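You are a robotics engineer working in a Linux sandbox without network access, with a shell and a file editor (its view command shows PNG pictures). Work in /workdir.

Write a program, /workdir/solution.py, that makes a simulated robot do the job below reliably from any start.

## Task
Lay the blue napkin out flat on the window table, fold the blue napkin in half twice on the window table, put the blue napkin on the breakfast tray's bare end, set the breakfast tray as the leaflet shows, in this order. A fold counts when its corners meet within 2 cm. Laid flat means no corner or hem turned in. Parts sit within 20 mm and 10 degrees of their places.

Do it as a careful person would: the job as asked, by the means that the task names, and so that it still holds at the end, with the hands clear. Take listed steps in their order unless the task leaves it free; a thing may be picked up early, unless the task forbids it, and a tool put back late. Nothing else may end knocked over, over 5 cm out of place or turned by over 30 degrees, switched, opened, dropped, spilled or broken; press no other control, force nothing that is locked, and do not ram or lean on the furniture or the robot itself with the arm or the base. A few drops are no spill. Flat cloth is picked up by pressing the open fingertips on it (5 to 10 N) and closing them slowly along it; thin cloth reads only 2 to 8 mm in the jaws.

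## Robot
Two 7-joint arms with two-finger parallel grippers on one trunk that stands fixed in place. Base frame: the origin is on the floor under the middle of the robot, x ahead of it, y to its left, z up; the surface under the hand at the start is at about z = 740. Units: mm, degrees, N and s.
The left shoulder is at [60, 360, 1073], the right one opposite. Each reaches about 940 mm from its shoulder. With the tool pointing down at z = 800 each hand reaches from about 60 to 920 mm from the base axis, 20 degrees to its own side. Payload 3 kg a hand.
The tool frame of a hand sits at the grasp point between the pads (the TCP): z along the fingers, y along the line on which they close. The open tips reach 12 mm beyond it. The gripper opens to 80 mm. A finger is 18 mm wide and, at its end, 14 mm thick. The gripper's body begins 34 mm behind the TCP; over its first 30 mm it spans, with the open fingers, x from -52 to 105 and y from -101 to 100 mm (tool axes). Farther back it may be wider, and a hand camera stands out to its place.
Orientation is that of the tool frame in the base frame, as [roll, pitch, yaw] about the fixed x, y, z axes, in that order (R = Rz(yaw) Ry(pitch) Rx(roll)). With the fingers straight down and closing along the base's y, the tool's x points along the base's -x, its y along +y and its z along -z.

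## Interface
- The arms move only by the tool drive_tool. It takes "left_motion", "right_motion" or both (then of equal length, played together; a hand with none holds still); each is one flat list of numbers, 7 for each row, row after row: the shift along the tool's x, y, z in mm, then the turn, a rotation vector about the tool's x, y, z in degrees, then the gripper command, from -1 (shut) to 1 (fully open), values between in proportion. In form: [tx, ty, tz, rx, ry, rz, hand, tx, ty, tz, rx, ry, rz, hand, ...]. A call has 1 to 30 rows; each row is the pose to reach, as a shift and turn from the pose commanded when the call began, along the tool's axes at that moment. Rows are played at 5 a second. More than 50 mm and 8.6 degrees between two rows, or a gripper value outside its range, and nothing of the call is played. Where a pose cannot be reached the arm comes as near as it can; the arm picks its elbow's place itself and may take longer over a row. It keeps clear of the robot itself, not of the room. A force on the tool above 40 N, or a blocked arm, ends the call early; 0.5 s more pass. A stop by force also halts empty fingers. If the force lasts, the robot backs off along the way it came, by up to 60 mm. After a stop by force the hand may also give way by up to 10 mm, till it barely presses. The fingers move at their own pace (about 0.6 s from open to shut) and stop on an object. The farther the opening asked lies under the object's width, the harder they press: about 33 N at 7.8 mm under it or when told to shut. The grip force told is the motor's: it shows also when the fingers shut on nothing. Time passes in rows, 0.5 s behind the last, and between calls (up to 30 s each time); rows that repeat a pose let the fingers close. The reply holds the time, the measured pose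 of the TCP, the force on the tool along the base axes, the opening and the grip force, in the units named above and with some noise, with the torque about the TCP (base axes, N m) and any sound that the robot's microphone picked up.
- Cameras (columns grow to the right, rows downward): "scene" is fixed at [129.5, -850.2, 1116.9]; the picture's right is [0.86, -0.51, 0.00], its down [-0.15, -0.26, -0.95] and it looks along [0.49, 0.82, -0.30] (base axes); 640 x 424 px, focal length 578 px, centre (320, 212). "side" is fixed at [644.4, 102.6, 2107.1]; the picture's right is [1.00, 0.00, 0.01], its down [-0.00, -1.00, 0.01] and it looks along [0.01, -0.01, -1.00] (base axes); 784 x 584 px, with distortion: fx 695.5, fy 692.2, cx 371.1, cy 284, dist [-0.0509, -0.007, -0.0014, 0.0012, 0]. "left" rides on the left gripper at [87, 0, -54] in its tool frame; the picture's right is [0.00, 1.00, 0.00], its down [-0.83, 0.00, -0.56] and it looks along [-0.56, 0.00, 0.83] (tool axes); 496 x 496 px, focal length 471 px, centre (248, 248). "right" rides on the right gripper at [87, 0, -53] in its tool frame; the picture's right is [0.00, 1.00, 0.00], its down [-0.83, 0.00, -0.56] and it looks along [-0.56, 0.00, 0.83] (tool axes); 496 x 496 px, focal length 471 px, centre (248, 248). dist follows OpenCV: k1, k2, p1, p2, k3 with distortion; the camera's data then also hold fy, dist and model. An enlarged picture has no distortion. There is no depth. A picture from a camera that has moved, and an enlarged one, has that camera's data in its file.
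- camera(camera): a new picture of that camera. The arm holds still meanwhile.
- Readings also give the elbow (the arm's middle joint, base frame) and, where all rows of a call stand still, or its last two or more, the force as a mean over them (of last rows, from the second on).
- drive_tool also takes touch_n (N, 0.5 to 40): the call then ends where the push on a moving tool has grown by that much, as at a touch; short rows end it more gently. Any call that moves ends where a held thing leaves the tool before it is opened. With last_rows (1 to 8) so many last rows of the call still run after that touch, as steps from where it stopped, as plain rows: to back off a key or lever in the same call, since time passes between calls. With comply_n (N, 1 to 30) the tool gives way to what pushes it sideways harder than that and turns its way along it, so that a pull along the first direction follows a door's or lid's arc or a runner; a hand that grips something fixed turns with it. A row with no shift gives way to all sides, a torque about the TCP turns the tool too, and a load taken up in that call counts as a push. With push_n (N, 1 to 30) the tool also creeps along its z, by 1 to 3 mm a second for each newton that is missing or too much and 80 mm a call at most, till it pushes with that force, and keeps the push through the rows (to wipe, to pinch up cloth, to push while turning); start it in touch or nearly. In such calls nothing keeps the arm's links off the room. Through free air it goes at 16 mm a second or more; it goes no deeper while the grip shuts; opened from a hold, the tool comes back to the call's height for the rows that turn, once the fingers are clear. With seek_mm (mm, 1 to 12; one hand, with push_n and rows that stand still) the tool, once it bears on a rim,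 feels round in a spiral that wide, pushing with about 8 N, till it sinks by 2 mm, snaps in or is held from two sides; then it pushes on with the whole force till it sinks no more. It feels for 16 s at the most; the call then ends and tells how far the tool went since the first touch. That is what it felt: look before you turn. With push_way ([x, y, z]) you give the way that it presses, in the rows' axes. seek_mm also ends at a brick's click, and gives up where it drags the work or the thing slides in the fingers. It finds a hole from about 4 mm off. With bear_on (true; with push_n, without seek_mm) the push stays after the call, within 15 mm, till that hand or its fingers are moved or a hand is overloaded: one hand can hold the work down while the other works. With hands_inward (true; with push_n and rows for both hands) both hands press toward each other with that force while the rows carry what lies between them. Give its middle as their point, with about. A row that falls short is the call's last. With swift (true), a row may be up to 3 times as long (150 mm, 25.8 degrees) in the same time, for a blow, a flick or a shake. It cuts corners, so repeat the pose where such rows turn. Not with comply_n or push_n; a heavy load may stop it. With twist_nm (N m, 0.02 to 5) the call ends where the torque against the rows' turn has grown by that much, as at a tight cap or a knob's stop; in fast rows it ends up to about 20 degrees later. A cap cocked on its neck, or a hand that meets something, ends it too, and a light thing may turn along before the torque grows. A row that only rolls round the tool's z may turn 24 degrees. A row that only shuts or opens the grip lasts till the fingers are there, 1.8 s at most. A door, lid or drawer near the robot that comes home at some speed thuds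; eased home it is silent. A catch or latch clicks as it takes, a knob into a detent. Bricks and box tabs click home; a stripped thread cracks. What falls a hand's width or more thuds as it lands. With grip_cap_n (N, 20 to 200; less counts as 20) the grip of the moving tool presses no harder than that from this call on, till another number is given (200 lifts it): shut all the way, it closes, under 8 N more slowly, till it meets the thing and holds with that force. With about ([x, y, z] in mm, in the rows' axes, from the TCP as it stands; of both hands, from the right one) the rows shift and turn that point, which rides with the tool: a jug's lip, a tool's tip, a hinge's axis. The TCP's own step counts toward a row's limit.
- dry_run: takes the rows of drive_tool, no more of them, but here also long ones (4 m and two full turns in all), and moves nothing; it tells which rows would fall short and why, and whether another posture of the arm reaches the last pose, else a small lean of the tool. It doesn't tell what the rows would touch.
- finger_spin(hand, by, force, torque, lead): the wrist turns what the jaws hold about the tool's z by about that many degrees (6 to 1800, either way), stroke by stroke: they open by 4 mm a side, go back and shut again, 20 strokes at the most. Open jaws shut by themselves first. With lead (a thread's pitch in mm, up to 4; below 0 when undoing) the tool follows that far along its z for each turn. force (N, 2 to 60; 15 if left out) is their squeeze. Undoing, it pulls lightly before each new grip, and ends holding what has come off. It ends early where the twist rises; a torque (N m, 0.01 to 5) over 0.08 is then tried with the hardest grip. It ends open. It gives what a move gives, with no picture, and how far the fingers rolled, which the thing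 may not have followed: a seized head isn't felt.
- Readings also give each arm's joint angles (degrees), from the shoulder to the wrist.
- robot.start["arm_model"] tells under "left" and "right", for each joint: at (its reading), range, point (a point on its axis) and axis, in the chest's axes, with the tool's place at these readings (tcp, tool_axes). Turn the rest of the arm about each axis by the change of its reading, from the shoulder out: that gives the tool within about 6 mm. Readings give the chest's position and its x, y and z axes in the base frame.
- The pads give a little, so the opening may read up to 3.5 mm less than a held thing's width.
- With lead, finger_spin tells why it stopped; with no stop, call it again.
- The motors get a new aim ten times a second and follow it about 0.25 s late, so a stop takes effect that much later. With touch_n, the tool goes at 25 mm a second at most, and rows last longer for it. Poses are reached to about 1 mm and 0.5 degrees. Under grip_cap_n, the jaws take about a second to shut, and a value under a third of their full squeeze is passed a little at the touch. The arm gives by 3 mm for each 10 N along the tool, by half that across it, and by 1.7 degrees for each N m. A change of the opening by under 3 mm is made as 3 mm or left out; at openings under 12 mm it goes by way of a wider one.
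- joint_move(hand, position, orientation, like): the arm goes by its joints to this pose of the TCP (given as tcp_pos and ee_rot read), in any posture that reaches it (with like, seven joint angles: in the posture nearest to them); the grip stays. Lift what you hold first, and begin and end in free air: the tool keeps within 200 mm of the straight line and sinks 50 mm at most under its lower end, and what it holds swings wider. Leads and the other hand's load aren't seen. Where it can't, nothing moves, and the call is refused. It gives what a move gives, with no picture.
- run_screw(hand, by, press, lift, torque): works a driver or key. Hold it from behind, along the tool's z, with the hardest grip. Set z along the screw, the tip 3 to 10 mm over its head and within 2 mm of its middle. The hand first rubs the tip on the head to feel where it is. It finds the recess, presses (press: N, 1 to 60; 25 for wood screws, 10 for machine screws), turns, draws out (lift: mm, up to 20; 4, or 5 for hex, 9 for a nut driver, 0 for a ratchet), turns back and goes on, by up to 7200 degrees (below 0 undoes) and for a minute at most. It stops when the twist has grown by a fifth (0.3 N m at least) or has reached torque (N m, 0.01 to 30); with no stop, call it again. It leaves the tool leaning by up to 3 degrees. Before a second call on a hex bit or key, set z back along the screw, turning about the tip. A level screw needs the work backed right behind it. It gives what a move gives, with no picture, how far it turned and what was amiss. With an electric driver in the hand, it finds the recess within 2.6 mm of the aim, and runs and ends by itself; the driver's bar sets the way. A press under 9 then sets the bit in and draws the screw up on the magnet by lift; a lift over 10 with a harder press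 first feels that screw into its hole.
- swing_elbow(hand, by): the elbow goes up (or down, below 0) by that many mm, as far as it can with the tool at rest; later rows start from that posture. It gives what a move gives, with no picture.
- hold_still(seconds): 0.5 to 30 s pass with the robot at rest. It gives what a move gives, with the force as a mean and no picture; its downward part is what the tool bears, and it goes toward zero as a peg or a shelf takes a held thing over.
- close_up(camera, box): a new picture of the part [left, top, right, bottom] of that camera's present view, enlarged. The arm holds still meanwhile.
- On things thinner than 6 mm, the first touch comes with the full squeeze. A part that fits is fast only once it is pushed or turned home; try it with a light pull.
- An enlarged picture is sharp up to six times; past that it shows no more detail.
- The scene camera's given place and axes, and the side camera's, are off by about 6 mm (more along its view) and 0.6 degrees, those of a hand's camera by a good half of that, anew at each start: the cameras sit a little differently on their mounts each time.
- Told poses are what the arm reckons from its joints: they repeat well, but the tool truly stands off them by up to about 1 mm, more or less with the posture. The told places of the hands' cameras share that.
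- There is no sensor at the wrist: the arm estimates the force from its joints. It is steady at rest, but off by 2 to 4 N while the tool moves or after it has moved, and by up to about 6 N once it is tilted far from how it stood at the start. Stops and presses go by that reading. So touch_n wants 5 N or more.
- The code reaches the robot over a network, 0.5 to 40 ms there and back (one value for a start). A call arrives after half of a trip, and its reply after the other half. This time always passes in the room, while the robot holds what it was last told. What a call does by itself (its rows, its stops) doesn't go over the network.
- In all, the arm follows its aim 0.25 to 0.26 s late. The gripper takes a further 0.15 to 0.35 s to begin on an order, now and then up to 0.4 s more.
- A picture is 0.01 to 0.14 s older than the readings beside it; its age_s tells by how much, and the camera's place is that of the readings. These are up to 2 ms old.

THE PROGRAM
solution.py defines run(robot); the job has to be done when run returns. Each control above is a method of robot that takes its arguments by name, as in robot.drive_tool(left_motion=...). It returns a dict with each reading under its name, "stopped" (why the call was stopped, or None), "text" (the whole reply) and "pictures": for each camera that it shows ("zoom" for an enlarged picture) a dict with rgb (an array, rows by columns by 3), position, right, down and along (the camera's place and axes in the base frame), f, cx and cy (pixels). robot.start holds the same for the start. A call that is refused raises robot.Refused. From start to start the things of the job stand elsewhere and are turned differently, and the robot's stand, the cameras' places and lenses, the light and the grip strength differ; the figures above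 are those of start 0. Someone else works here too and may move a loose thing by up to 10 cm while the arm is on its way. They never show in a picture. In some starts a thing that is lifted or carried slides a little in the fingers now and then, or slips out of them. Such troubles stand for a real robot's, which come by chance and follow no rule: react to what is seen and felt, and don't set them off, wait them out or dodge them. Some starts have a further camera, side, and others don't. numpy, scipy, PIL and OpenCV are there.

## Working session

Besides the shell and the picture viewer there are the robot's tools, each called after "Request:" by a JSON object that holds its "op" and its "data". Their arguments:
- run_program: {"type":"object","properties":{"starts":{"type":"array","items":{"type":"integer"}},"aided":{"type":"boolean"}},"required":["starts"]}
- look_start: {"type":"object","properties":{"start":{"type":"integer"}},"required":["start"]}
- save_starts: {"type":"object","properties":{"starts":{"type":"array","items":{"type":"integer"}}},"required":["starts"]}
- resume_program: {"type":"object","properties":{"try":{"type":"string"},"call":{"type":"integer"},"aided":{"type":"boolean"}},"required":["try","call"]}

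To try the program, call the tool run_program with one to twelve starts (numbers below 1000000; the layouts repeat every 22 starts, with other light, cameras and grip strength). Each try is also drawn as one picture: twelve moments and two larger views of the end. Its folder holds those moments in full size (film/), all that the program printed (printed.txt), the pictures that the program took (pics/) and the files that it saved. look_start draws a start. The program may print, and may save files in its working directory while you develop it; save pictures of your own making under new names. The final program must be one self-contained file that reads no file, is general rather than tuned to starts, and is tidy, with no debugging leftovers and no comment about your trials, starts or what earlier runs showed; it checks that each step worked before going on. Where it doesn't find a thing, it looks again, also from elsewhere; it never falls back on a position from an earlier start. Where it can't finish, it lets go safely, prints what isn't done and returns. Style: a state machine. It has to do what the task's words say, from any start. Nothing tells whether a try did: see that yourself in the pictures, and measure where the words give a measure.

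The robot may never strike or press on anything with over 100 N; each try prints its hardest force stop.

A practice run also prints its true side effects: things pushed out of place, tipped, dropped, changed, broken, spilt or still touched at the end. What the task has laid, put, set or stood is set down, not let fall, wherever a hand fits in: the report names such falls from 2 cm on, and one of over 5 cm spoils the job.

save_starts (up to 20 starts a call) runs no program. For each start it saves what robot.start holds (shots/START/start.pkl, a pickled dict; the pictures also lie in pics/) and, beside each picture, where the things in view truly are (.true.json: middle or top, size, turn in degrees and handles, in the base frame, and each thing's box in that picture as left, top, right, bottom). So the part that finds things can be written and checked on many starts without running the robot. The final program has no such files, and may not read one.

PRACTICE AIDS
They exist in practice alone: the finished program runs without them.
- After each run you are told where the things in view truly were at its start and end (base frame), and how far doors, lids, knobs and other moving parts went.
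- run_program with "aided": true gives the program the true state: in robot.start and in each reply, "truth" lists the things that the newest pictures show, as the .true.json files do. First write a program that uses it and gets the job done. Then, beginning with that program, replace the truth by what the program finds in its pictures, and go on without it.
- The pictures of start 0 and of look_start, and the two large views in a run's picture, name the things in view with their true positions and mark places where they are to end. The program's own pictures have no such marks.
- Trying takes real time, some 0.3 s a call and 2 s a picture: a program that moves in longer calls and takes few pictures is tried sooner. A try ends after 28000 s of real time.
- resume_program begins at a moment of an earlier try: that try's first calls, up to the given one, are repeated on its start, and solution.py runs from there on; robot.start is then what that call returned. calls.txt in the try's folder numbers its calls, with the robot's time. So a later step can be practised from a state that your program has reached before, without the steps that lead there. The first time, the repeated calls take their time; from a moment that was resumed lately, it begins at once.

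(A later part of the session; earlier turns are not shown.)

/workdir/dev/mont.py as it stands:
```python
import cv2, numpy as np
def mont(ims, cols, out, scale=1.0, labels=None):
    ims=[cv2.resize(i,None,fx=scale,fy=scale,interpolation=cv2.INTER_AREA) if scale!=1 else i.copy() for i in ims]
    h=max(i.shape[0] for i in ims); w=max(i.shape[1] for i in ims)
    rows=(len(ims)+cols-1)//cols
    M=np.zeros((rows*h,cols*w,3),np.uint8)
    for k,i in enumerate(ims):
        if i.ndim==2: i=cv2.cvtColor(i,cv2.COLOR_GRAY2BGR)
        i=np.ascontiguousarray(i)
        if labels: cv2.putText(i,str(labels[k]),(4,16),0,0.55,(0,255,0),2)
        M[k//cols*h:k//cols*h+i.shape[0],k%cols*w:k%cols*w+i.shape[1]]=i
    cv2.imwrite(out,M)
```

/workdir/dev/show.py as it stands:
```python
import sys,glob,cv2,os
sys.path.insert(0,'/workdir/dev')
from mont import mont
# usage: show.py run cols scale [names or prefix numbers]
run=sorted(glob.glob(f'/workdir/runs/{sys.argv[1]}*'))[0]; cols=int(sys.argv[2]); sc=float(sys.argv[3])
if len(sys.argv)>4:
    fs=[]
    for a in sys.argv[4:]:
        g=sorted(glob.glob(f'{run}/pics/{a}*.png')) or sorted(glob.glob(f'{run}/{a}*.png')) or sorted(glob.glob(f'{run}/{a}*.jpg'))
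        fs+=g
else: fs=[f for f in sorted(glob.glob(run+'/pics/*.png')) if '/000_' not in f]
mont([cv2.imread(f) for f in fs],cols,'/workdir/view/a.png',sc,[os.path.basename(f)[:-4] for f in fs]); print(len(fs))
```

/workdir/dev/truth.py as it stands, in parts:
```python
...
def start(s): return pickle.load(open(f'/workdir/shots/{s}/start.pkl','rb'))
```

Request:
{"op": "run_program", "data": {"starts": [1,4], "aided": true}}

```text
start 1: the program ran to its end; ended at 42 s after 30 calls; force stops 0; side effects: napkin is still touched; picture: runs/005_start1/film.png
truly, at the start (base frame, mm): blue napkin middle [705.0, 59.0, 760.0], its own corners [[712.0, 94.0, 741.0], [781.0, 141.0, 746.0], [658.0, 7.0, 751.0], [604.0, 1.0, 752.0]], 21% lying open; window table top [925.0, 50.0, 740.0], turned -90.0 degrees; breakfast tray's bare end top [673.0, 375.0, 747.0], turned -90.0 degrees; coffee bowl middle [765.0, -225.0, 782.0], turned -90.0 degrees; egg cup middle [561.0, -219.0, 761.0], turned 165.0 degrees; butter pot middle [663.0, -400.0, 760.0], turned -74.0 degrees; boiled egg middle [715.0, -320.0, 780.0], turned -90.0 degrees; butter pot lid middle [632.0, -305.0, 767.0], turned -90.0 degrees; breakfast tray middle [745.0, 375.0, 750.0], turned -90.0 degrees; crockery board middle [710.0, -260.0, 751.0], turned -90.0 degrees
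truly, at the end (base frame, mm): blue napkin middle [645.0, -77.0, 762.0], its own corners [[696.0, 51.0, 742.0], [586.0, -101.0, 741.0], [813.0, -132.0, 801.0], [589.0, 7.0, 743.0]], 30% lying open; window table top [925.0, 50.0, 740.0], turned -90.0 degrees; breakfast tray's bare end top [673.0, 375.0, 747.0], turned -90.0 degrees; coffee bowl middle [765.0, -225.0, 782.0], turned -90.0 degrees; egg cup middle [561.0, -219.0, 761.0], turned 165.0 degrees; butter pot middle [663.0, -400.0, 760.0], turned -74.0 degrees; boiled egg middle [715.0, -320.0, 780.0], turned -90.0 degrees; butter pot lid middle [632.0, -305.0, 767.0], turned -90.0 degrees; crockery board middle [710.0, -260.0, 751.0], turned -90.0 degrees; breakfast tray middle [745.0, 375.0, 750.0], turned -90.0 degrees; breakfast leaflet middle [1076.0, 49.0, 873.0], turned -99.0 degrees; apricot jam jar middle [1097.0, -269.0, 782.0], turned -81.0 degrees; jam board middle [1145.0, -317.0, 746.0], turned -81.0 degrees; cherry jam jar middle [1115.0, -378.0, 782.0], turned -81.0 degrees
746], [658, 7, 750], [603, -2, 750]], 0.21)
[7s/33s] pinched L[670.0, 118.0, 755.0] w1.5 f[-0.5, 0.3, 7.3] R[520.0, -250.0, 1000.0] w80.2 f[-0.9, -0.9, 1.0] ([[713, 96, 741], [785, 144, 746], [662, 8, 749], [605, -4, 750]], 0.21)
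[10s/56s] hang L[681.0, -10.0, 1188.0] w1.5 f[-1.9, 0.3, 2.1] R[520.0, -250.0, 1000.0] w80.2 f[-0.8, -0.6, 1.5] ([[640, -15, 1099], [639, -67, 863], [755, -7, 828], [665, -61, 960]], 0.11)
len 362.0
[15s/81s] laid1 L[681.0, 240.0, 892.0] w1.5 f[1.8, -1.4, 2.3] R[520.0, -250.0, 1000.0] w80.2 f[0.3, -1.5, 2.7] ([[626, 202, 816], [606, 7, 751], [771, -10, 741], [663, 67, 757]], 0.23)
[19s/97s] pre L[681.0, 240.0, 892.0] w1.5 f[0.5, 0.6, 1.1] R[770.0, 8.0, 758.0] w23.9 f[0.2, -1.2, 1.7] ([[627, 206, 815], [612, 7, 750], [772, -8, 742], [665, 71, 754]], 0.24)
[20s/100s] push L[681.0, 240.0, 892.0] w1.5 f[0.5, 0.6, 1.1] R[770.0, 7.0, 755.0] w23.9 f[-0.6, 1.0, 1.6] ([[627, 206, 814], [612, 7, 750], [772, -8, 741], [665, 71, 754]], 0.24)
[22s/107s] pinched L[681.0, 240.0, 892.0] w1.5 f[0.5, 0.6, 1.1] R[770.0, 7.0, 754.0] w1.1 f[0.2, 0.9, 7.3] ([[627, 206, 814], [613, 7, 750], [769, -10, 740], [665, 71, 754]], 0.23)
[28s/139s] hang2 L[601.0, 381.0, 999.0] w25.5 f[1.0, 0.0, 1.7] R[716.0, 102.0, 1066.0] w1.1 f[-0.5, 1.4, -0.4] ([[681, 248, 742], [717, 69, 742], [732, 144, 1024], [614, 67, 820]], 0.16)
[29s/142s] laid2 L[601.0, 381.0, 1000.0] w25.5 f[0.9, -0.1, 1.7] R[715.0, 103.0, 1068.0] w1.1 f[-1.9, 0.2, 0.9] ([[681, 248, 741], [698, 44, 742], [730, 147, 1028], [617, 65, 821]], 0.16)
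P [682.77178281 163.30725659] 80.3112134396332
[32s/152s] pre L[682.0, 246.0, 897.0] w25.5 f[1.4, 0.6, 0.6] R[714.0, 103.0, 1068.0] w1.1 f[0.9, 0.1, 1.9] ([[681, 248, 741], [707, 51, 743], [730, 145, 1026], [623, 61, 820]], 0.16)
[32s/155s] push L[682.0, 246.0, 892.0] w25.5 f[0.0, 0.7, 0.0] R[715.0, 103.0, 1068.0] w1.1 f[1.0, 0.0, 2.1] ([[681, 248, 741], [707, 51, 743], [730, 145, 1026], [622, 61, 820]], 0.16)
[34s/159s] pinched L[682.0, 246.0, 882.0] w0.0 f[-0.2, 2.6, 1.2] R[715.0, 103.0, 1068.0] w1.1 f[0.9, -0.1, 1.8] ([[681, 248, 741], [707, 51, 743], [730, 145, 1026], [622, 61, 820]], 0.16)
[38s/172s] two L[570.0, 215.0, 1020.0] w0.0 f[-0.2, 0.5, 1.4] R[570.0, -115.0, 1020.0] w1.1 f[-1.1, 0.9, 1.3] ([[696, 47, 741], [578, -98, 741], [587, -91, 969], [483, -62, 773]], 0.24)
[42s/190s] laid3 L[789.0, 215.0, 859.0] w0.0 f[-0.6, 0.1, 0.7] R[790.0, -115.0, 860.0] w1.1 f[-1.7, -2.0, 0.3] ([[696, 51, 742], [586, -101, 741], [813, -132, 801], [589, 7, 743]], 0.3)

start 4: the program ran to its end; ended at 42 s after 30 calls; force stops 0; side effects: napkin is still touched; picture: runs/005_start4/film.png
truly, at the start (base frame, mm): blue napkin middle [776.0, 142.0, 758.0], its own corners [[773.0, 172.0, 741.0], [819.0, 248.0, 751.0], [734.0, 66.0, 741.0], [690.0, 76.0, 746.0]], 20% lying open; window table top [925.0, 150.0, 740.0], turned -90.0 degrees; breakfast tray's bare end top [673.0, 475.0, 747.0], turned -90.0 degrees; coffee bowl middle [778.0, -135.0, 782.0], turned -87.0 degrees; egg cup middle [732.0, -297.0, 761.0], turned 7.0 degrees; butter pot middle [588.0, -52.0, 760.0], turned -170.0 degrees; boiled egg middle [734.0, -233.0, 780.0], turned -87.0 degrees; butter pot lid middle [677.0, -149.0, 767.0], turned 56.0 degrees; crockery board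 middle [725.0, -173.0, 751.0], turned -87.0 degrees; breakfast tray middle [745.0, 475.0, 750.0], turned -90.0 degrees
truly, at the end (base frame, mm): blue napkin middle [662.0, 34.0, 766.0], its own corners [[604.0, 40.0, 741.0], [659.0, 100.0, 767.0], [584.0, 22.0, 742.0], [798.0, -21.0, 840.0]], 29% lying open; window table top [925.0, 150.0, 740.0], turned -90.0 degrees; breakfast tray's bare end top [673.0, 475.0, 747.0], turned -90.0 degrees; coffee bowl middle [778.0, -135.0, 782.0], turned -87.0 degrees; egg cup middle [732.0, -297.0, 761.0], turned 7.0 degrees; butter pot middle [588.0, -52.0, 760.0], turned -170.0 degrees; boiled egg middle [734.0, -233.0, 780.0], turned -87.0 degrees; butter pot lid middle [677.0, -149.0, 767.0], turned 56.0 degrees; breakfast tray middle [745.0, 475.0, 750.0], turned -90.0 degrees; crockery board middle [725.0, -173.0, 751.0], turned -87.0 degrees; breakfast leaflet middle [1058.0, 199.0, 873.0], turned -89.0 degrees; apricot jam jar middle [1148.0, -145.0, 782.0], turned -106.0 degrees; cherry jam jar middle [1118.0, -251.0, 782.0], turned -106.0 degrees; jam board middle [1171.0, -209.0, 746.0], turned -106.0 degrees; label feeder middle [1091.0, 400.0, 547.0], turned -90.0 degrees; coffee mill case middle [1167.0, 532.0, 816.0], turned -90.0 degrees
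1], [690, 76, 746]], 0.2)
[7s/27s] pinched L[814.0, 231.0, 755.0] w1.4 f[1.4, 1.7, 7.3] R[520.0, -150.0, 1000.0] w79.9 f[1.3, 1.0, 0.8] ([[776, 176, 741], [806, 234, 742], [734, 66, 741], [690, 76, 746]], 0.21)
[10s/50s] hang L[681.0, 90.0, 1187.0] w1.4 f[-0.2, 1.0, -0.4] R[520.0, -150.0, 1000.0] w79.9 f[0.2, -0.3, 1.8] ([[659, 128, 867], [671, 90, 1174], [640, 83, 865], [655, 8, 741]], 0.14)
len 449.0
[15s/72s] laid1 L[679.0, 407.0, 927.0] w1.4 f[0.3, -1.4, 0.7] R[520.0, -150.0, 1000.0] w79.9 f[0.6, -0.2, 0.6] ([[704, 255, 741], [671, 399, 909], [651, 232, 741], [676, 5, 747]], 0.45)
[18s/86s] pre L[679.0, 407.0, 927.0] w1.4 f[1.0, -0.9, 1.8] R[678.0, 23.0, 758.0] w23.9 f[0.1, 0.0, 1.7] ([[704, 255, 741], [670, 399, 909], [651, 232, 742], [676, 4, 745]], 0.45)
[19s/88s] push L[679.0, 407.0, 926.0] w1.4 f[1.1, -0.9, 1.6] R[677.0, 23.0, 754.0] w23.9 f[0.3, 0.9, 1.0] ([[704, 255, 741], [670, 399, 909], [651, 232, 742], [676, 4, 741]], 0.45)
[22s/96s] pinched L[679.0, 407.0, 927.0] w1.4 f[1.3, -0.6, 1.4] R[678.0, 24.0, 753.0] w1.8 f[1.2, -0.3, 5.6] ([[703, 255, 741], [670, 399, 909], [650, 231, 741], [677, 14, 740]], 0.45)
[29s/122s] hang2 L[600.0, 480.0, 1000.0] w23.4 f[0.9, 0.6, 0.6] R[677.0, 155.0, 1056.0] w1.8 f[0.7, 0.2, -0.5] ([[649, 145, 744], [704, 260, 774], [672, 145, 750], [680, 151, 1035]], 0.19)
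[30s/126s] laid2 L[600.0, 480.0, 1000.0] w23.4 f[1.0, 0.3, 0.5] R[677.0, 156.0, 1056.0] w1.8 f[-0.1, -0.2, -0.1] ([[648, 143, 744], [704, 260, 774], [679, 139, 750], [680, 151, 1035]], 0.19)
P [625.53545439 231.20216879] 9.117862753795805
[33s/136s] pre L[684.0, 300.0, 918.0] w23.4 f[-0.3, 0.5, 0.9] R[677.0, 156.0, 1056.0] w1.8 f[0.2, -0.9, 0.9] ([[646, 142, 744], [704, 260, 774], [679, 137, 750], [680, 151, 1035]], 0.19)
[34s/139s] push L[684.0, 300.0, 913.0] w23.4 f[-0.6, -0.1, 1.6] R[677.0, 156.0, 1056.0] w1.8 f[0.2, -0.9, 0.9] ([[647, 143, 744], [704, 260, 774], [679, 137, 750], [680, 151, 1035]], 0.19)
[35s/144s] pinched L[684.0, 300.0, 907.0] w0.0 f[0.4, -1.1, 2.6] R[677.0, 156.0, 1056.0] w1.8 f[0.2, -0.9, 0.8] ([[646, 142, 744], [704, 260, 774], [679, 137, 750], [680, 151, 1035]], 0.19)
[38s/155s] two L[570.0, 315.0, 1020.0] w0.0 f[0.3, 1.1, 0.2] R[570.0, -15.0, 1020.0] w1.8 f[0.6, -0.3, 0.5] ([[582, 36, 741], [647, 100, 770], [578, 34, 741], [571, -21, 999]], 0.24)
[42s/170s] laid3 L[791.0, 314.0, 860.0] w0.0 f[-1.1, -0.4, -0.1] R[790.0, -14.0, 860.0] w1.8 f[0.9, 0.7, 0.4] ([[604, 40, 741], [659, 100, 767], [584, 22, 742], [798, -21, 841]], 0.29)
```

```bash
cd /workdir; grep -n -A1 stopped runs/005_start1/printed.txt | cut -c1-400; cat runs/005_start4/calls.txt | tr '\n' ';'; ls runs/005_start4/pics | grep png | tr '\n' ' '; python3 dev/show.py 005_start4 4 0.6
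```

```text
1 2.4 s drive_tool;2 2.4 s camera;3 3.8 s drive_tool;4 4.7 s drive_tool;5 6.9 s drive_tool;6 10.0 s drive_tool;7 10.1 s close_up;8 14.8 s drive_tool;9 16.5 s drive_tool;10 16.6 s camera;11 16.6 s close_up;12 18.2 s drive_tool;13 19.1 s drive_tool;14 21.8 s drive_tool;15 26.3 s drive_tool;16 29.2 s drive_tool;17 29.2 s close_up;18 30.0 s drive_tool;19 31.9 s drive_tool;20 31.9 s camera;21 31.9 s close_up;22 32.7 s drive_tool;23 33.6 s drive_tool;24 35.4 s drive_tool;25 38.3 s drive_tool;26 38.3 s close_up;27 38.4 s camera;28 41.6 s drive_tool;29 41.7 s close_up;30 41.7 s close_up;000_left.png 000_right.png 000_scene.png 000_side.png 002_left.png 008_zoom.png 012_right.png 013_zoom.png 021_zoom.png 024_left.png 025_zoom.png 031_zoom.png 032_side.png 035_zoom.png 036_zoom.png 11
```

View /workdir/view/a.png

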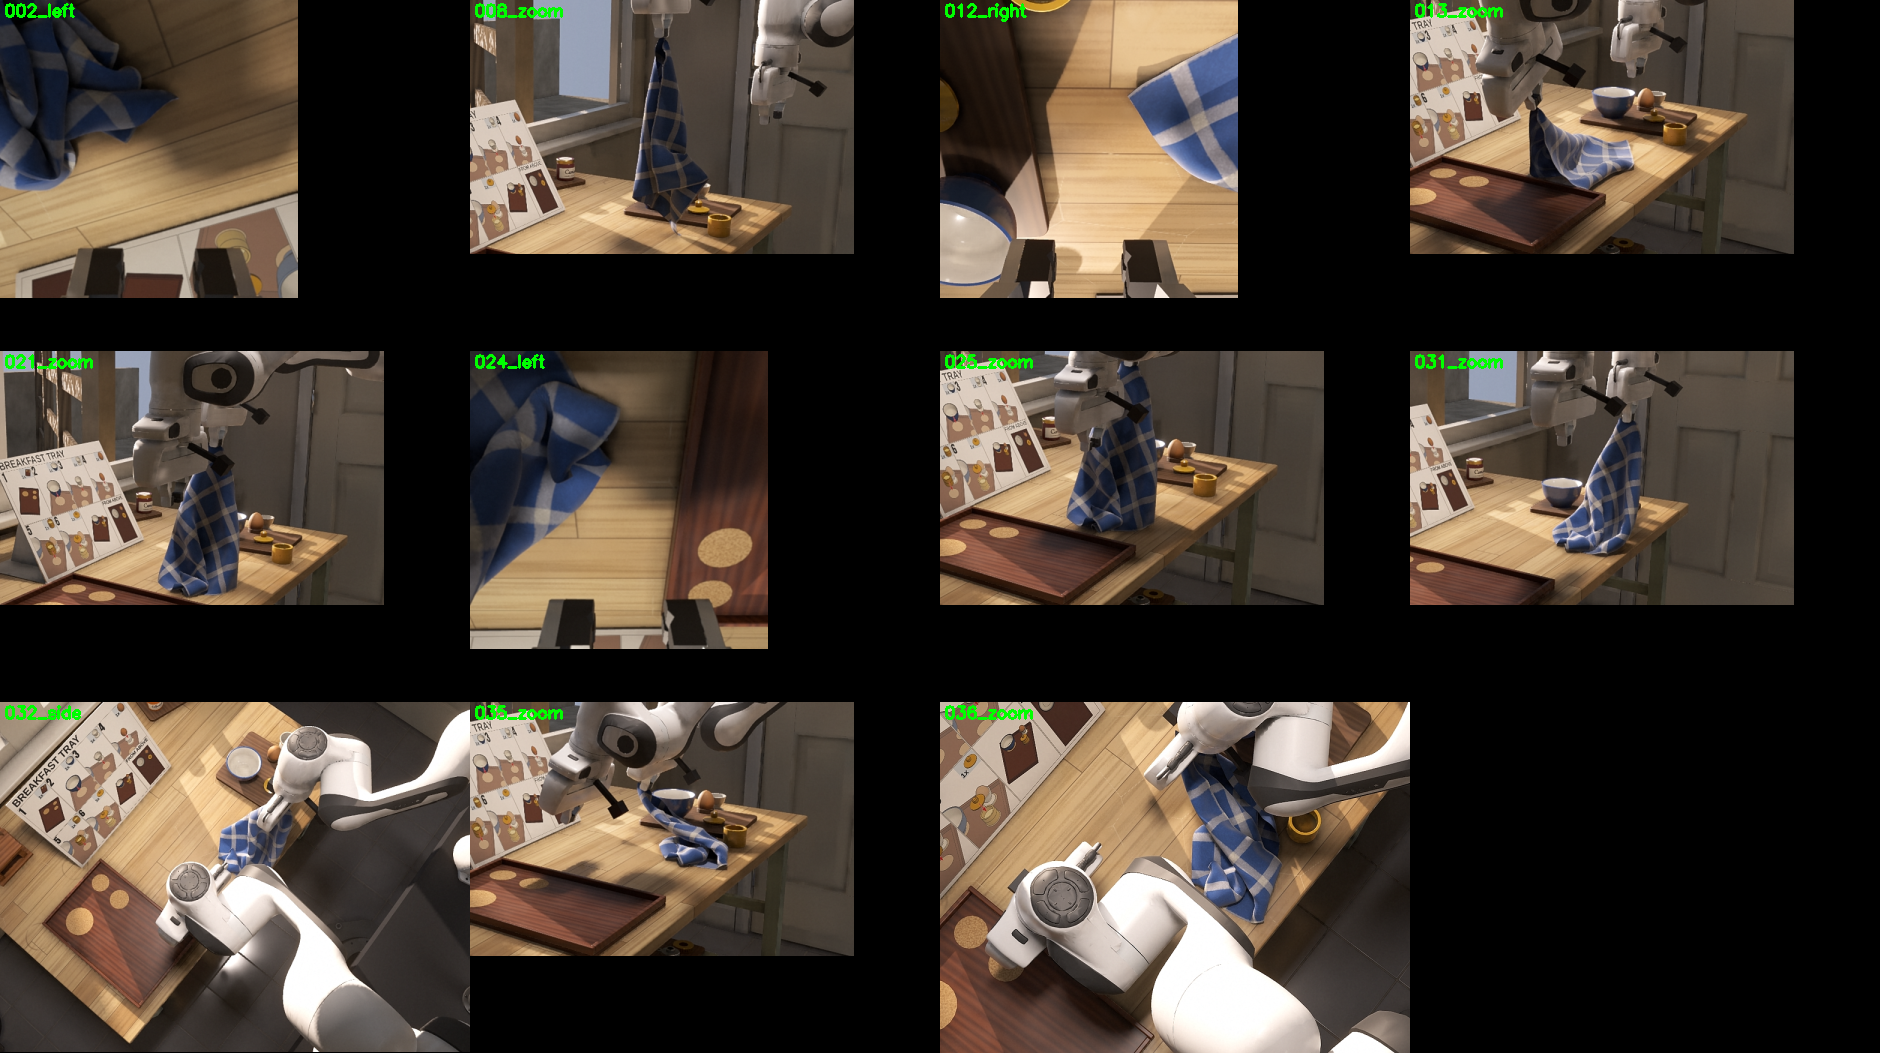

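```bash
cd /workdir; mkdir -p src; cat > src/a_base.py <<'E'
import cv2
import numpy as np
from scipy import ndimage, optimize
from scipy.spatial.transform import Rotation

HANDS = ("left", "right")
SIDE = {"left": 1.0, "right": -1.0}
OTHER = {"left": "right", "right": "left"}


# ---------------------------------------------------------------- geometry

def vec(*values):
    return np.array(values, float)


def norm(v):
    return float(np.linalg.norm(v))


def unit(v):
    return np.asarray(v, float) / max(norm(v), 1e-9)


def heading(degrees):
    return vec(np.cos(np.radians(degrees)), np.sin(np.radians(degrees)))


def azimuth(v):
    return float(np.degrees(np.arctan2(v[1], v[0])))


def across(v):
    return vec(-v[1], v[0])


def wrap(angle, period=360.0):
    return (angle + period / 2) % period - period / 2


def at(xy, z):
    return vec(xy[0], xy[1], z)


class Pose:
    """A hand pose: the fingers point down, roll by `yaw` about the vertical (0: they
    close along y, the camera is on the robot's side) and then lean by |lean| degrees
    toward the horizontal direction `lean`."""

    DOWN = np.diag([-1.0, 1.0, -1.0])

    def __init__(self, p, yaw=0.0, lean=(0.0, 0.0)):
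        self.p = np.array(p, float)
        self.yaw = float(yaw)
        self.lean = np.array(lean, float)

    @staticmethod
    def swing(lean):
        return Rotation.from_rotvec([lean[1], -lean[0], 0.0], degrees=True).as_matrix()

    @classmethod
    def from_axes(cls, p, axes, near_yaw):
        fingers = axes[:, 2]
        lean = unit(fingers[:2]) * np.degrees(np.arccos(np.clip(-fingers[2], -1, 1)))
        yaw = azimuth(-(cls.swing(lean).T @ axes)[:, 0])
        return cls(p, near_yaw + wrap(yaw - near_yaw), lean)

    @property
    def axes(self):
        roll = Rotation.from_euler("z", self.yaw, degrees=True).as_matrix()
        return self.swing(self.lean) @ roll @ self.DOWN

    def moved(self, shift):
        return Pose(self.p + shift, self.yaw, self.lean)

    def raised(self, height):
        return self.moved(vec(0, 0, height))

    def placed(self, p):
        return Pose(p, self.yaw, self.lean)

    def toward(self, other, t):
        return Pose(self.p + (other.p - self.p) * t, self.yaw + (other.yaw - self.yaw) * t,
                    self.lean + (other.lean - self.lean) * t)


class View:
    """A picture with the model of the camera that took it."""

    def __init__(self, picture):
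        self.rgb = picture["rgb"]
        self.origin = np.array(picture["position"], float)
        self.axes = np.array([picture["right"], picture["down"], picture["along"]], float)
        self.focal = vec(picture["f"], picture.get("fy", picture["f"]))
        self.centre = vec(picture["cx"], picture["cy"]) - 0.5
        self.size = vec(self.rgb.shape[1], self.rgb.shape[0])

    def pixels(self, points):
        local = (np.asarray(points, float) - self.origin) @ self.axes.T
        return local[..., :2] / np.maximum(local[..., 2:], 1.0) * self.focal + self.centre

    def rays(self, pixels):
        flat = (np.asarray(pixels, float) - self.centre) / self.focal
        return np.concatenate([flat, np.ones_like(flat[..., :1])], -1) @ self.axes

    def on_level(self, pixels, z):
        rays = self.rays(pixels)
        return self.origin + rays * (z - self.origin[2]) / np.minimum(rays[..., 2:], -1e-6)

    def inside(self, pixels, margin=0.0):
        return np.all((pixels >= margin) & (pixels <= self.size - 1 - margin), -1)
E
cat > src/b_arms.py <<'E'


# ---------------------------------------------------------------- arms

class Arms:
    """Both arms: readings, reach and smooth moves through waypoints."""

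    WRIST_BACK, WRIST_ASIDE, STRETCH = 207.0, 88.0, 703.0
    ROW_TURN = 8.0
    ROLL_RANGE = (-112.0, 202.0)

    def __init__(self, robot):
        self.robot = robot
        self.now = dict(robot.start)
        self.shoulder = {h: vec(60, 360 * SIDE[h], 1073) for h in HANDS}
        for hand, model in robot.start.get("arm_model", {}).items():
            self.shoulder[hand] = vec(*model["point"][0]) + robot.start["chest position"]
        self.opening = {h: 0.0 if self.now[h + "_grip_force"] > 5 else self.width(h) for h in HANDS}

    def call(self, control, **arguments):
        reply = getattr(self.robot, control)(**arguments)
        self.now.update(reply)
        return reply

    def look(self, hand):
        return View(self.call("camera", camera=hand)["pictures"][hand])

    def width(self, hand):
        return float(self.now[hand + "_width"])

    def force(self, hand):
        return np.array(self.now[hand + "_force"], float)

    def bearing(self, hand, p):
        return azimuth(p[:2] - self.shoulder[hand][:2])

    def pose(self, hand):
        p = np.array(self.now[hand + "_tcp_pos"], float)
        axes = Rotation.from_euler("xyz", self.now[hand + "_ee_rot"], degrees=True).as_matrix()
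        wrist_roll = self.now[hand + "_joint angles"][6]
        return Pose.from_axes(p, axes, self.bearing(hand, p) + SIDE[hand] * wrist_roll)

    def stretch(self, hand, pose):
        """The distance from shoulder to wrist that the pose asks for."""
        fingers = pose.axes[:, 2]
        arm = pose.p - self.WRIST_BACK * fingers - self.shoulder[hand]
        along = arm @ fingers
        return float(np.hypot(along, norm(arm - along * fingers) - self.WRIST_ASIDE))

    def can_roll(self, hand, pose):
        roll = SIDE[hand] * (self.bearing(hand, pose.p) - pose.yaw)
        return self.ROLL_RANGE[0] <= roll <= self.ROLL_RANGE[1]

    def reachable(self, hand, pose):
        return self.stretch(hand, pose) <= self.STRETCH and self.can_roll(hand, pose)

    def within_reach(self, hand, pose):
        """The pose, leant outward as far as the arm needs to get there."""
        outward = heading(self.bearing(hand, pose.p))

        def leant(angle):
            return Pose(pose.p, pose.yaw, pose.lean + outward * angle)

        def excess(angle):
            return self.stretch(hand, leant(angle)) - self.STRETCH - 3

        if excess(0) <= 0:
            return pose
        most = max(5.0, 55.0 - pose.lean @ outward)
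        return leant(optimize.brentq(excess, 0, most, xtol=0.05) if excess(most) < 0 else most)

    def rows_along(self, routes, speed, ease):
        """Cuts the routes (equally many waypoints a hand) into rows of bounded length."""
        hands = list(routes)
        fine = {h: [self.pose(h)] for h in hands}
        last = {h: fine[h][0] for h in hands}
        for leg in range(len(routes[hands[0]])):
            ends = {h: routes[h][leg] for h in hands}
            count = 1 + int(max(max(norm(ends[h].p - last[h].p) / 8, abs(ends[h].yaw - last[h].yaw) / 2,
                                    norm(ends[h].lean - last[h].lean) / 2) for h in hands))
            for h in hands:
                fine[h] += [self.within_reach(h, last[h].toward(ends[h], (i + 1) / count))
                            for i in range(count)]
            last = ends
        cost = np.max([[max(norm(b.p - a.p) / (speed / 5),
                            (abs(b.yaw - a.yaw) ** 2 + norm(b.lean - a.lean) ** 2) ** 0.5 / (self.ROW_TURN - 0.8))
                        for a, b in zip(fine[h], fine[h][1:])] for h in hands], 0)
        done = np.concatenate([[0], np.cumsum(cost + 1e-9)])
        count = max(1, int(np.ceil(done[-1])) + ease)
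        index = np.arange(count)
        weights = np.minimum(1, np.minimum(index + 1, count - index) / (ease + 1))
        while weights.sum() < done[-1]:
            weights = np.insert(weights, len(weights) // 2, 1.0)
        marks = np.interp(np.cumsum(weights) / weights.sum() * done[-1], done, np.arange(len(done)))
        lower = np.minimum(marks.astype(int), len(done) - 2)
        return {h: [fine[h][i].toward(fine[h][i + 1], m - i) for i, m in zip(lower, marks)] for h in hands}

    def play(self, rows, openings, **options):
        """Plays poses and openings row by row; gives the reason of an early stop, if any."""
        count = len(next(iter(rows.values())))
        for first in range(0, count, 30):
            motions = {}
            for hand, poses in rows.items():
                here = self.pose(hand)
                numbers = []
                for pose, opening in zip(poses[first:first + 30], openings[hand][first:first + 30]):
                    turn = Rotation.from_matrix(here.axes.T @ pose.axes).as_rotvec(degrees=True)
                    numbers += [*(here.axes.T @ (pose.p - here.p)), *turn, np.clip(opening / 40 - 1, -1, 1)]
                    self.opening[hand] = opening
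                motions[hand + "_motion"] = [float(n) for n in numbers]
            reply = self.call("drive_tool", **motions, **options)
            if reply["stopped"]:
                return reply["stopped"]
        return None

    def move(self, routes, speed=220.0, ease=1, opening=None, dwell=0, **options):
        """Moves one or both hands through their waypoints. `opening` maps a hand to the
        width that it takes on the way."""
        rows = self.rows_along(routes, speed, ease)
        rows = {h: poses + poses[-1:] * dwell for h, poses in rows.items()}
        openings = {h: [(opening or {}).get(h, self.opening[h])] * len(rows[h]) for h in rows}
        return self.play(rows, openings, **options)

    def grip(self, hands, widths, **options):
        """Steps the jaws of the given hands through the widths, standing still."""
        rows = {h: [self.pose(h)] * len(widths) for h in hands}
        return self.play(rows, {h: list(widths) for h in hands}, **options)
E
cat > dev/dbg.py <<'E'
import time, pickle
exec(open('/workdir/src/a_base.py').read()); exec(open('/workdir/src/b_arms.py').read())
class DArms(Arms):
    def __init__(s,robot):
        Arms.__init__(s,robot); s.t0=time.time(); s.n=0; s.fixed=dict(robot.start.get('pictures') or {}); s.f=open('log.txt','a')
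    def call(s,control,**a):
        r=Arms.call(s,control,**a); s.n+=1
        if r.get('stopped') and 'as much as was asked' not in r['stopped']: s.say('  STOP',r['stopped'])
        if control=='drive_tool':
            extra=[l for l in r['text'].split('\n') if not l.startswith(('clock','left_','right_','chest','left joints','right joints','stopped'))]
            if extra: s.say('  NOTE',extra)
        for k,p in (r.get('pictures') or {}).items():
            pickle.dump(dict(pic=p,truth=r.get('truth'),cam=a.get('camera'),now={k:v for k,v in s.now.items() if k not in('pictures','truth','arm_model','text')}),open(f'p{s.n:03d}_{k}.pkl','wb'))
        return r
    def say(s,*a): print(*a,file=s.f,flush=True)
    def T(s,name):
        for t in s.now.get('truth',[]):
            if t['name']==name: return t
    def corners(s): return np.array(s.T('blue napkin')['own_corners'],float)
    def log(s,msg=''):
        n=s.T('blue napkin'); I=lambda v:' '.join(str(int(round(x))) for x in v)
        s.say(f"#{s.n} {s.now['clock']:.0f}s {msg}: "+' '.join(f"{h[0].upper()}[{I(s.pose(h).p)}|{s.pose(h).yaw:.0f}] w{s.width(h)} fz{s.force(h)[2]:.0f}" for h in HANDS), ('| '+', '.join(I(c) for c in n['own_corners'])+f" open {n['lies_open']}") if n else '')
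    def zoom(s,c,P,half):
        if c not in s.fixed: s.fixed[c]=s.call('camera',camera=c)['pictures'][c]
        k=View(s.fixed[c]); u=k.pixels(P); d=(np.array(P)-k.origin)@k.axes[2]; r=half*k.focal[0]/d; W,H=k.size
        return s.call('close_up',camera=c,box=[int(v) for v in[max(0,u[0]-r),max(0,u[1]-r),min(W,u[0]+r),min(H,u[1]+r)]])
def blue(rgb):
    f=rgb.astype(np.float32); return ((f[...,2]-f[...,0])/(f.sum(2)+30)>0.06).astype(np.uint8)
def topview(c,x0,x1,y0,y1,z=741,s=1.0):
    xs=np.arange(x1,x0,-s); ys=np.arange(y1,y0,-s); X,Y=np.meshgrid(xs,ys,indexing='ij')
    uv=c.pixels(np.dstack([X,Y,np.full_like(X,z)])).astype(np.float32)
    return cv2.remap(c.rgb,uv[...,0],uv[...,1],cv2.INTER_LINEAR),np.dstack([X,Y])
def save(name,rgb): cv2.imwrite(name+'.png',rgb[...,::-1])
def pinch(b,targets,w=24,force=7,z0=800):
    b.move({h:[p.placed(at(p.p,z0)),p.placed(at(p.p,756.5))] for h,p in targets.items()},opening={h:w for h in targets})
    b.grip(list(targets),[w,w,w,w*.66,w*.33,0],push_n=force); b.log('pinched')
def yaw_for(b,h,p,d):
    "closing along d"
    return b.bearing(h,p)+wrap(azimuth(d)-90-b.bearing(h,p)+SIDE[h]*15,180)-SIDE[h]*15
E
cat > solution.py <<'E'
exec(open('/workdir/dev/dbg.py').read())
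def tipof(b,h,guess,d):
    b.move({h:[Pose(at(guess,930)-vec(50,0,0))]},opening={h:24}); c=b.look(h)
    im,XY=topview(c,guess[0]-130,guess[0]+130,guess[1]-130,guess[1]+130); save(f'tip{b.n}',im)
    m=cv2.morphologyEx(blue(im),cv2.MORPH_CLOSE,np.ones((21,21),np.uint8))>0
    P=XY[m]; r=np.linalg.norm(P-guess[:2],axis=1)
    inward=unit(P[r<45].mean(0)-guess[:2])
    return P,r,inward
def lay(b,h,y0):
    s=SIDE[h]; ty=y0-60 if h=='left' else y0+100
    p=b.pose(h)
    b.move({h:[p.raised(120),Pose([650,ty,1195],0,(20,-20*s))]},ease=2,dwell=3); b.log('hang')
    L=1195-b.corners()[:,2].min(); b.say('len',L)
    b.look(OTHER[h])
    b.move({h:[Pose([650,ty-s*25,740+L+15],0,(20,-20*s)),Pose([650,ty+s*(L*0.8-25),740+L*0.42],0,(0,-30*s))]},speed=150); b.log('laid')
    b.zoom('scene',[680,y0,800],260)
    cs=b.corners(); return cs[np.argmin(s*cs[:,1])],L
def release(b,h,y0):
    s=SIDE[h]
    b.move({h:[Pose([650,y0+s*140,830])]}); b.grip([h],[24,24])
def park(h,y0): return Pose([450,y0+SIDE[h]*350,1050],-SIDE[h]*55)
def run(robot):
    b=DArms(robot)
    y0=b.T('window table')['top'][1]
    n=b.T('blue napkin'); c=vec(*n['centre']); cs=np.array(n['corners'])
    p=cs[np.argmax((cs-c)[:,:2]@vec(-.5,1))]; d=unit((c-p)[:2]); p=p[:2]+d*18
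    b.move({'left':[Pose(at(c,1000)-vec(130,0,0))],'right':[park('right',y0)]}); b.look('left')
    pinch(b,{'left':Pose(at(p,760),yaw_for(b,'left',p,d))},z0=850)
    h='left'; T,L=lay(b,h,y0)
    if L<410:
        P,r,d=tipof(b,'right',T,None); p=T[:2]+d*16
        pinch(b,{'right':Pose(at(p,760),yaw_for(b,'right',p,d))})
        release(b,'left',y0); b.move({'left':[b.pose('left').raised(100),park('left',y0)]})
        h='right'; T,L=lay(b,h,y0)
    o=OTHER[h]
    P,r,d=tipof(b,o,T,None); Q=P[(r>77)&(r<83)]; Q=Q[np.argmin(Q[:,0])]
    n=across(unit(Q-T[:2])); n*=np.sign(n@d); p=Q+n*14; b.say('P',p,n)
    pinch(b,{o:Pose(at(p,760),yaw_for(b,o,p,n))})
    D=320; ym=y0+10
    b.move({k:[b.pose(k).raised(100),Pose([570,ym+SIDE[k]*D/2,1030])] for k in HANDS},ease=2,dwell=3); b.log('two')
    b.zoom('scene',[570,y0,900],260)
    b.move({k:[Pose([560,ym+SIDE[k]*D/2,1000]),Pose([770,ym+SIDE[k]*D/2,870],0,(15,0))] for k in HANDS},speed=150); b.log('laid3')
    b.zoom('side',[680,y0,800],260)
    b.move({k:[Pose([770,ym+SIDE[k]*(D/2-20),860 if k==h else 810],0,(15,0))] for k in HANDS}); b.grip([o],[24,24])
    b.move({o:[b.pose(o).raised(120)]}); b.log('rel')
    cs=b.corners(); T=cs[np.argmin(cs[:,0])]
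    P,r,d=tipof(b,o,T,None); p=T[:2]+d*16
    pinch(b,{o:Pose(at(p,760),yaw_for(b,o,p,d))})
    D=250
    b.move({k:[b.pose(k).raised(100),Pose([700,ym+SIDE[k]*D/2,1080],0)] for k in HANDS},ease=2,dwell=3); b.log('adjacent')
    b.zoom('scene',[700,y0,920],260)
E
```

```text
(no output)
```

Request:
{"op": "run_program", "data": {"starts": [1,4,2,6], "aided": true}}

```text
start 1: the program ran to its end; ended at 68 s after 36 calls; force stops 0; side effects: none; picture: runs/006_start1/film.png
truly, at the start (base frame, mm): blue napkin middle [705.0, 59.0, 760.0], its own corners [[712.0, 94.0, 741.0], [781.0, 141.0, 746.0], [658.0, 7.0, 751.0], [604.0, 1.0, 752.0]], 21% lying open; window table top [925.0, 50.0, 740.0], turned -90.0 degrees; breakfast tray's bare end top [673.0, 375.0, 747.0], turned -90.0 degrees; coffee bowl middle [765.0, -225.0, 782.0], turned -90.0 degrees; egg cup middle [561.0, -219.0, 761.0], turned 165.0 degrees; butter pot middle [663.0, -400.0, 760.0], turned -74.0 degrees; boiled egg middle [715.0, -320.0, 780.0], turned -90.0 degrees; butter pot lid middle [632.0, -305.0, 767.0], turned -90.0 degrees; breakfast tray middle [745.0, 375.0, 750.0], turned -90.0 degrees; crockery board middle [710.0, -260.0, 751.0], turned -90.0 degrees
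truly, at the end (base frame, mm): blue napkin middle [649.0, 138.0, 750.0], its own corners [[552.0, 235.0, 741.0], [607.0, 65.0, 740.0], [685.0, -47.0, 741.0], [652.0, 119.0, 754.0]], 27% lying open; window table top [925.0, 50.0, 740.0], turned -90.0 degrees; breakfast tray's bare end top [673.0, 375.0, 747.0], turned -90.0 degrees; coffee bowl middle [765.0, -225.0, 782.0], turned -90.0 degrees; egg cup middle [561.0, -219.0, 761.0], turned 165.0 degrees; butter pot middle [663.0, -400.0, 760.0], turned -74.0 degrees; boiled egg middle [715.0, -320.0, 780.0], turned -90.0 degrees; butter pot lid middle [632.0, -305.0, 767.0], turned -90.0 degrees; breakfast tray middle [745.0, 375.0, 750.0], turned -90.0 degrees; crockery board middle [710.0, -260.0, 751.0], turned -90.0 degrees

start 4: the program crashed; ended at 39 s after 21 calls; force stops 0; side effects: napkin is still touched; picture: runs/006_start4/film.png
truly, at the start (base frame, mm): blue napkin middle [776.0, 142.0, 758.0], its own corners [[773.0, 172.0, 741.0], [819.0, 248.0, 751.0], [734.0, 66.0, 741.0], [690.0, 76.0, 746.0]], 20% lying open; window table top [925.0, 150.0, 740.0], turned -90.0 degrees; breakfast tray's bare end top [673.0, 475.0, 747.0], turned -90.0 degrees; coffee bowl middle [778.0, -135.0, 782.0], turned -87.0 degrees; egg cup middle [732.0, -297.0, 761.0], turned 7.0 degrees; butter pot middle [588.0, -52.0, 760.0], turned -170.0 degrees; boiled egg middle [734.0, -233.0, 780.0], turned -87.0 degrees; butter pot lid middle [677.0, -149.0, 767.0], turned 56.0 degrees; crockery board middle [725.0, -173.0, 751.0], turned -87.0 degrees; breakfast tray middle [745.0, 475.0, 750.0], turned -90.0 degrees
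truly, at the end (base frame, mm): blue napkin middle [682.0, 303.0, 763.0], its own corners [[636.0, 309.0, 741.0], [772.0, 300.0, 837.0], [593.0, 323.0, 742.0], [781.0, 156.0, 741.0]], 32% lying open; window table top [925.0, 150.0, 740.0], turned -90.0 degrees; breakfast tray's bare end top [673.0, 475.0, 747.0], turned -90.0 degrees; coffee bowl middle [778.0, -135.0, 782.0], turned -87.0 degrees; egg cup middle [732.0, -297.0, 761.0], turned 7.0 degrees; butter pot middle [588.0, -52.0, 760.0], turned -170.0 degrees; boiled egg middle [734.0, -233.0, 780.0], turned -87.0 degrees; butter pot lid middle [677.0, -149.0, 767.0], turned 56.0 degrees; breakfast tray middle [745.0, 475.0, 750.0], turned -90.0 degrees; breakfast leaflet middle [1058.0, 199.0, 873.0], turned -89.0 degrees; crockery board middle [725.0, -173.0, 751.0], turned -87.0 degrees
solution.py:7: RuntimeWarning: Mean of empty slice.
  inward=unit(P[r<45].mean(0)-guess[:2])
  ret = um.true_divide(
Traceback (most recent call last):
  File "solution.py", line 48, in run
    pinch(b,{o:Pose(at(p,760),yaw_for(b,o,p,d))})
    ~~~~~^^^^^^^^^^^^^^^^^^^^^^^^^^^^^^^^^^^^^^^^
  File "<string>", line 35, in pinch
  File "<string>", line 119, in move
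  File "<string>", line 79, in rows_along
ValueError: cannot convert float NaN to integer

start 2: the program ran to its end; ended at 56 s after 25 calls; force stops 0; side effects: napkin is still touched; picture: runs/006_start2/film.png
truly, at the start (base frame, mm): blue napkin middle [734.0, -50.0, 761.0], its own corners [[727.0, -28.0, 741.0], [821.0, 9.0, 746.0], [679.0, -101.0, 744.0], [627.0, -83.0, 742.0]], 20% lying open; window table top [925.0, -50.0, 740.0], turned -90.0 degrees; breakfast tray's bare end top [673.0, 275.0, 747.0], turned -90.0 degrees; coffee bowl middle [765.0, -325.0, 782.0], turned -90.0 degrees; egg cup middle [823.0, -480.0, 767.0], turned -172.0 degrees; butter pot middle [653.0, -498.0, 760.0], turned 151.0 degrees; boiled egg middle [715.0, -420.0, 780.0], turned -90.0 degrees; butter pot lid middle [632.0, -405.0, 767.0], turned -90.0 degrees; breakfast tray middle [745.0, 275.0, 750.0], turned -90.0 degrees; crockery board middle [710.0, -360.0, 751.0], turned -90.0 degrees
truly, at the end (base frame, mm): blue napkin middle [673.0, -160.0, 884.0], its own corners [[690.0, -72.0, 741.0], [638.0, -153.0, 840.0], [729.0, -162.0, 1019.0], [764.0, -157.0, 797.0]], 15% lying open; window table top [925.0, -50.0, 740.0], turned -90.0 degrees; breakfast tray's bare end top [673.0, 275.0, 747.0], turned -90.0 degrees; coffee bowl middle [765.0, -325.0, 782.0], turned -90.0 degrees; egg cup middle [823.0, -480.0, 767.0], turned -172.0 degrees; butter pot middle [653.0, -498.0, 760.0], turned 151.0 degrees; boiled egg middle [715.0, -420.0, 780.0], turned -90.0 degrees; butter pot lid middle [632.0, -405.0, 767.0], turned -90.0 degrees; crockery board middle [710.0, -360.0, 751.0], turned -90.0 degrees; breakfast tray middle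 [745.0, 275.0, 750.0], turned -90.0 degrees

start 6: the program ran to its end; ended at 75 s after 36 calls; force stops 0; side effects: none; picture: runs/006_start6/film.png
truly, at the start (base frame, mm): blue napkin middle [672.0, 42.0, 758.0], its own corners [[674.0, 65.0, 741.0], [730.0, 140.0, 745.0], [646.0, 11.0, 753.0], [594.0, -47.0, 749.0]], 20% lying open; window table top [925.0, 50.0, 740.0], turned -90.0 degrees; breakfast tray's bare end top [673.0, 375.0, 747.0], turned -90.0 degrees; coffee bowl middle [774.0, -235.0, 782.0], turned -92.0 degrees; egg cup middle [710.0, -396.0, 761.0], turned -57.0 degrees; butter pot middle [799.0, -405.0, 760.0], turned -72.0 degrees; boiled egg middle [721.0, -328.0, 780.0], turned -92.0 degrees; butter pot lid middle [650.0, -239.0, 767.0], turned 141.0 degrees; crockery board middle [718.0, -268.0, 751.0], turned -92.0 degrees; breakfast tray middle [745.0, 375.0, 750.0], turned -90.0 degrees
truly, at the end (base frame, mm): blue napkin middle [720.0, 210.0, 766.0], its own corners [[659.0, 133.0, 741.0], [583.0, 212.0, 741.0], [714.0, 234.0, 741.0], [672.0, 249.0, 758.0]], 22% lying open; window table top [925.0, 50.0, 740.0], turned -90.0 degrees; breakfast tray's bare end top [673.0, 375.0, 747.0], turned -90.0 degrees; coffee bowl middle [774.0, -235.0, 782.0], turned -92.0 degrees; egg cup middle [710.0, -396.0, 761.0], turned -57.0 degrees; butter pot middle [799.0, -405.0, 760.0], turned -72.0 degrees; boiled egg middle [721.0, -328.0, 780.0], turned -92.0 degrees; butter pot lid middle [650.0, -239.0, 767.0], turned 141.0 degrees; breakfast tray middle [745.0, 375.0, 750.0], turned -90.0 degrees; crockery board middle [718.0, -268.0, 751.0], turned -92.0 degrees; breakfast leaflet middle [1047.0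, 78.0, 873.0], turned -90.0 degrees; apricot jam jar middle [1119.0, -241.0, 782.0], turned -103.0 degrees; cherry jam jar middle [1093.0, -348.0, 782.0], turned -103.0 degrees
```

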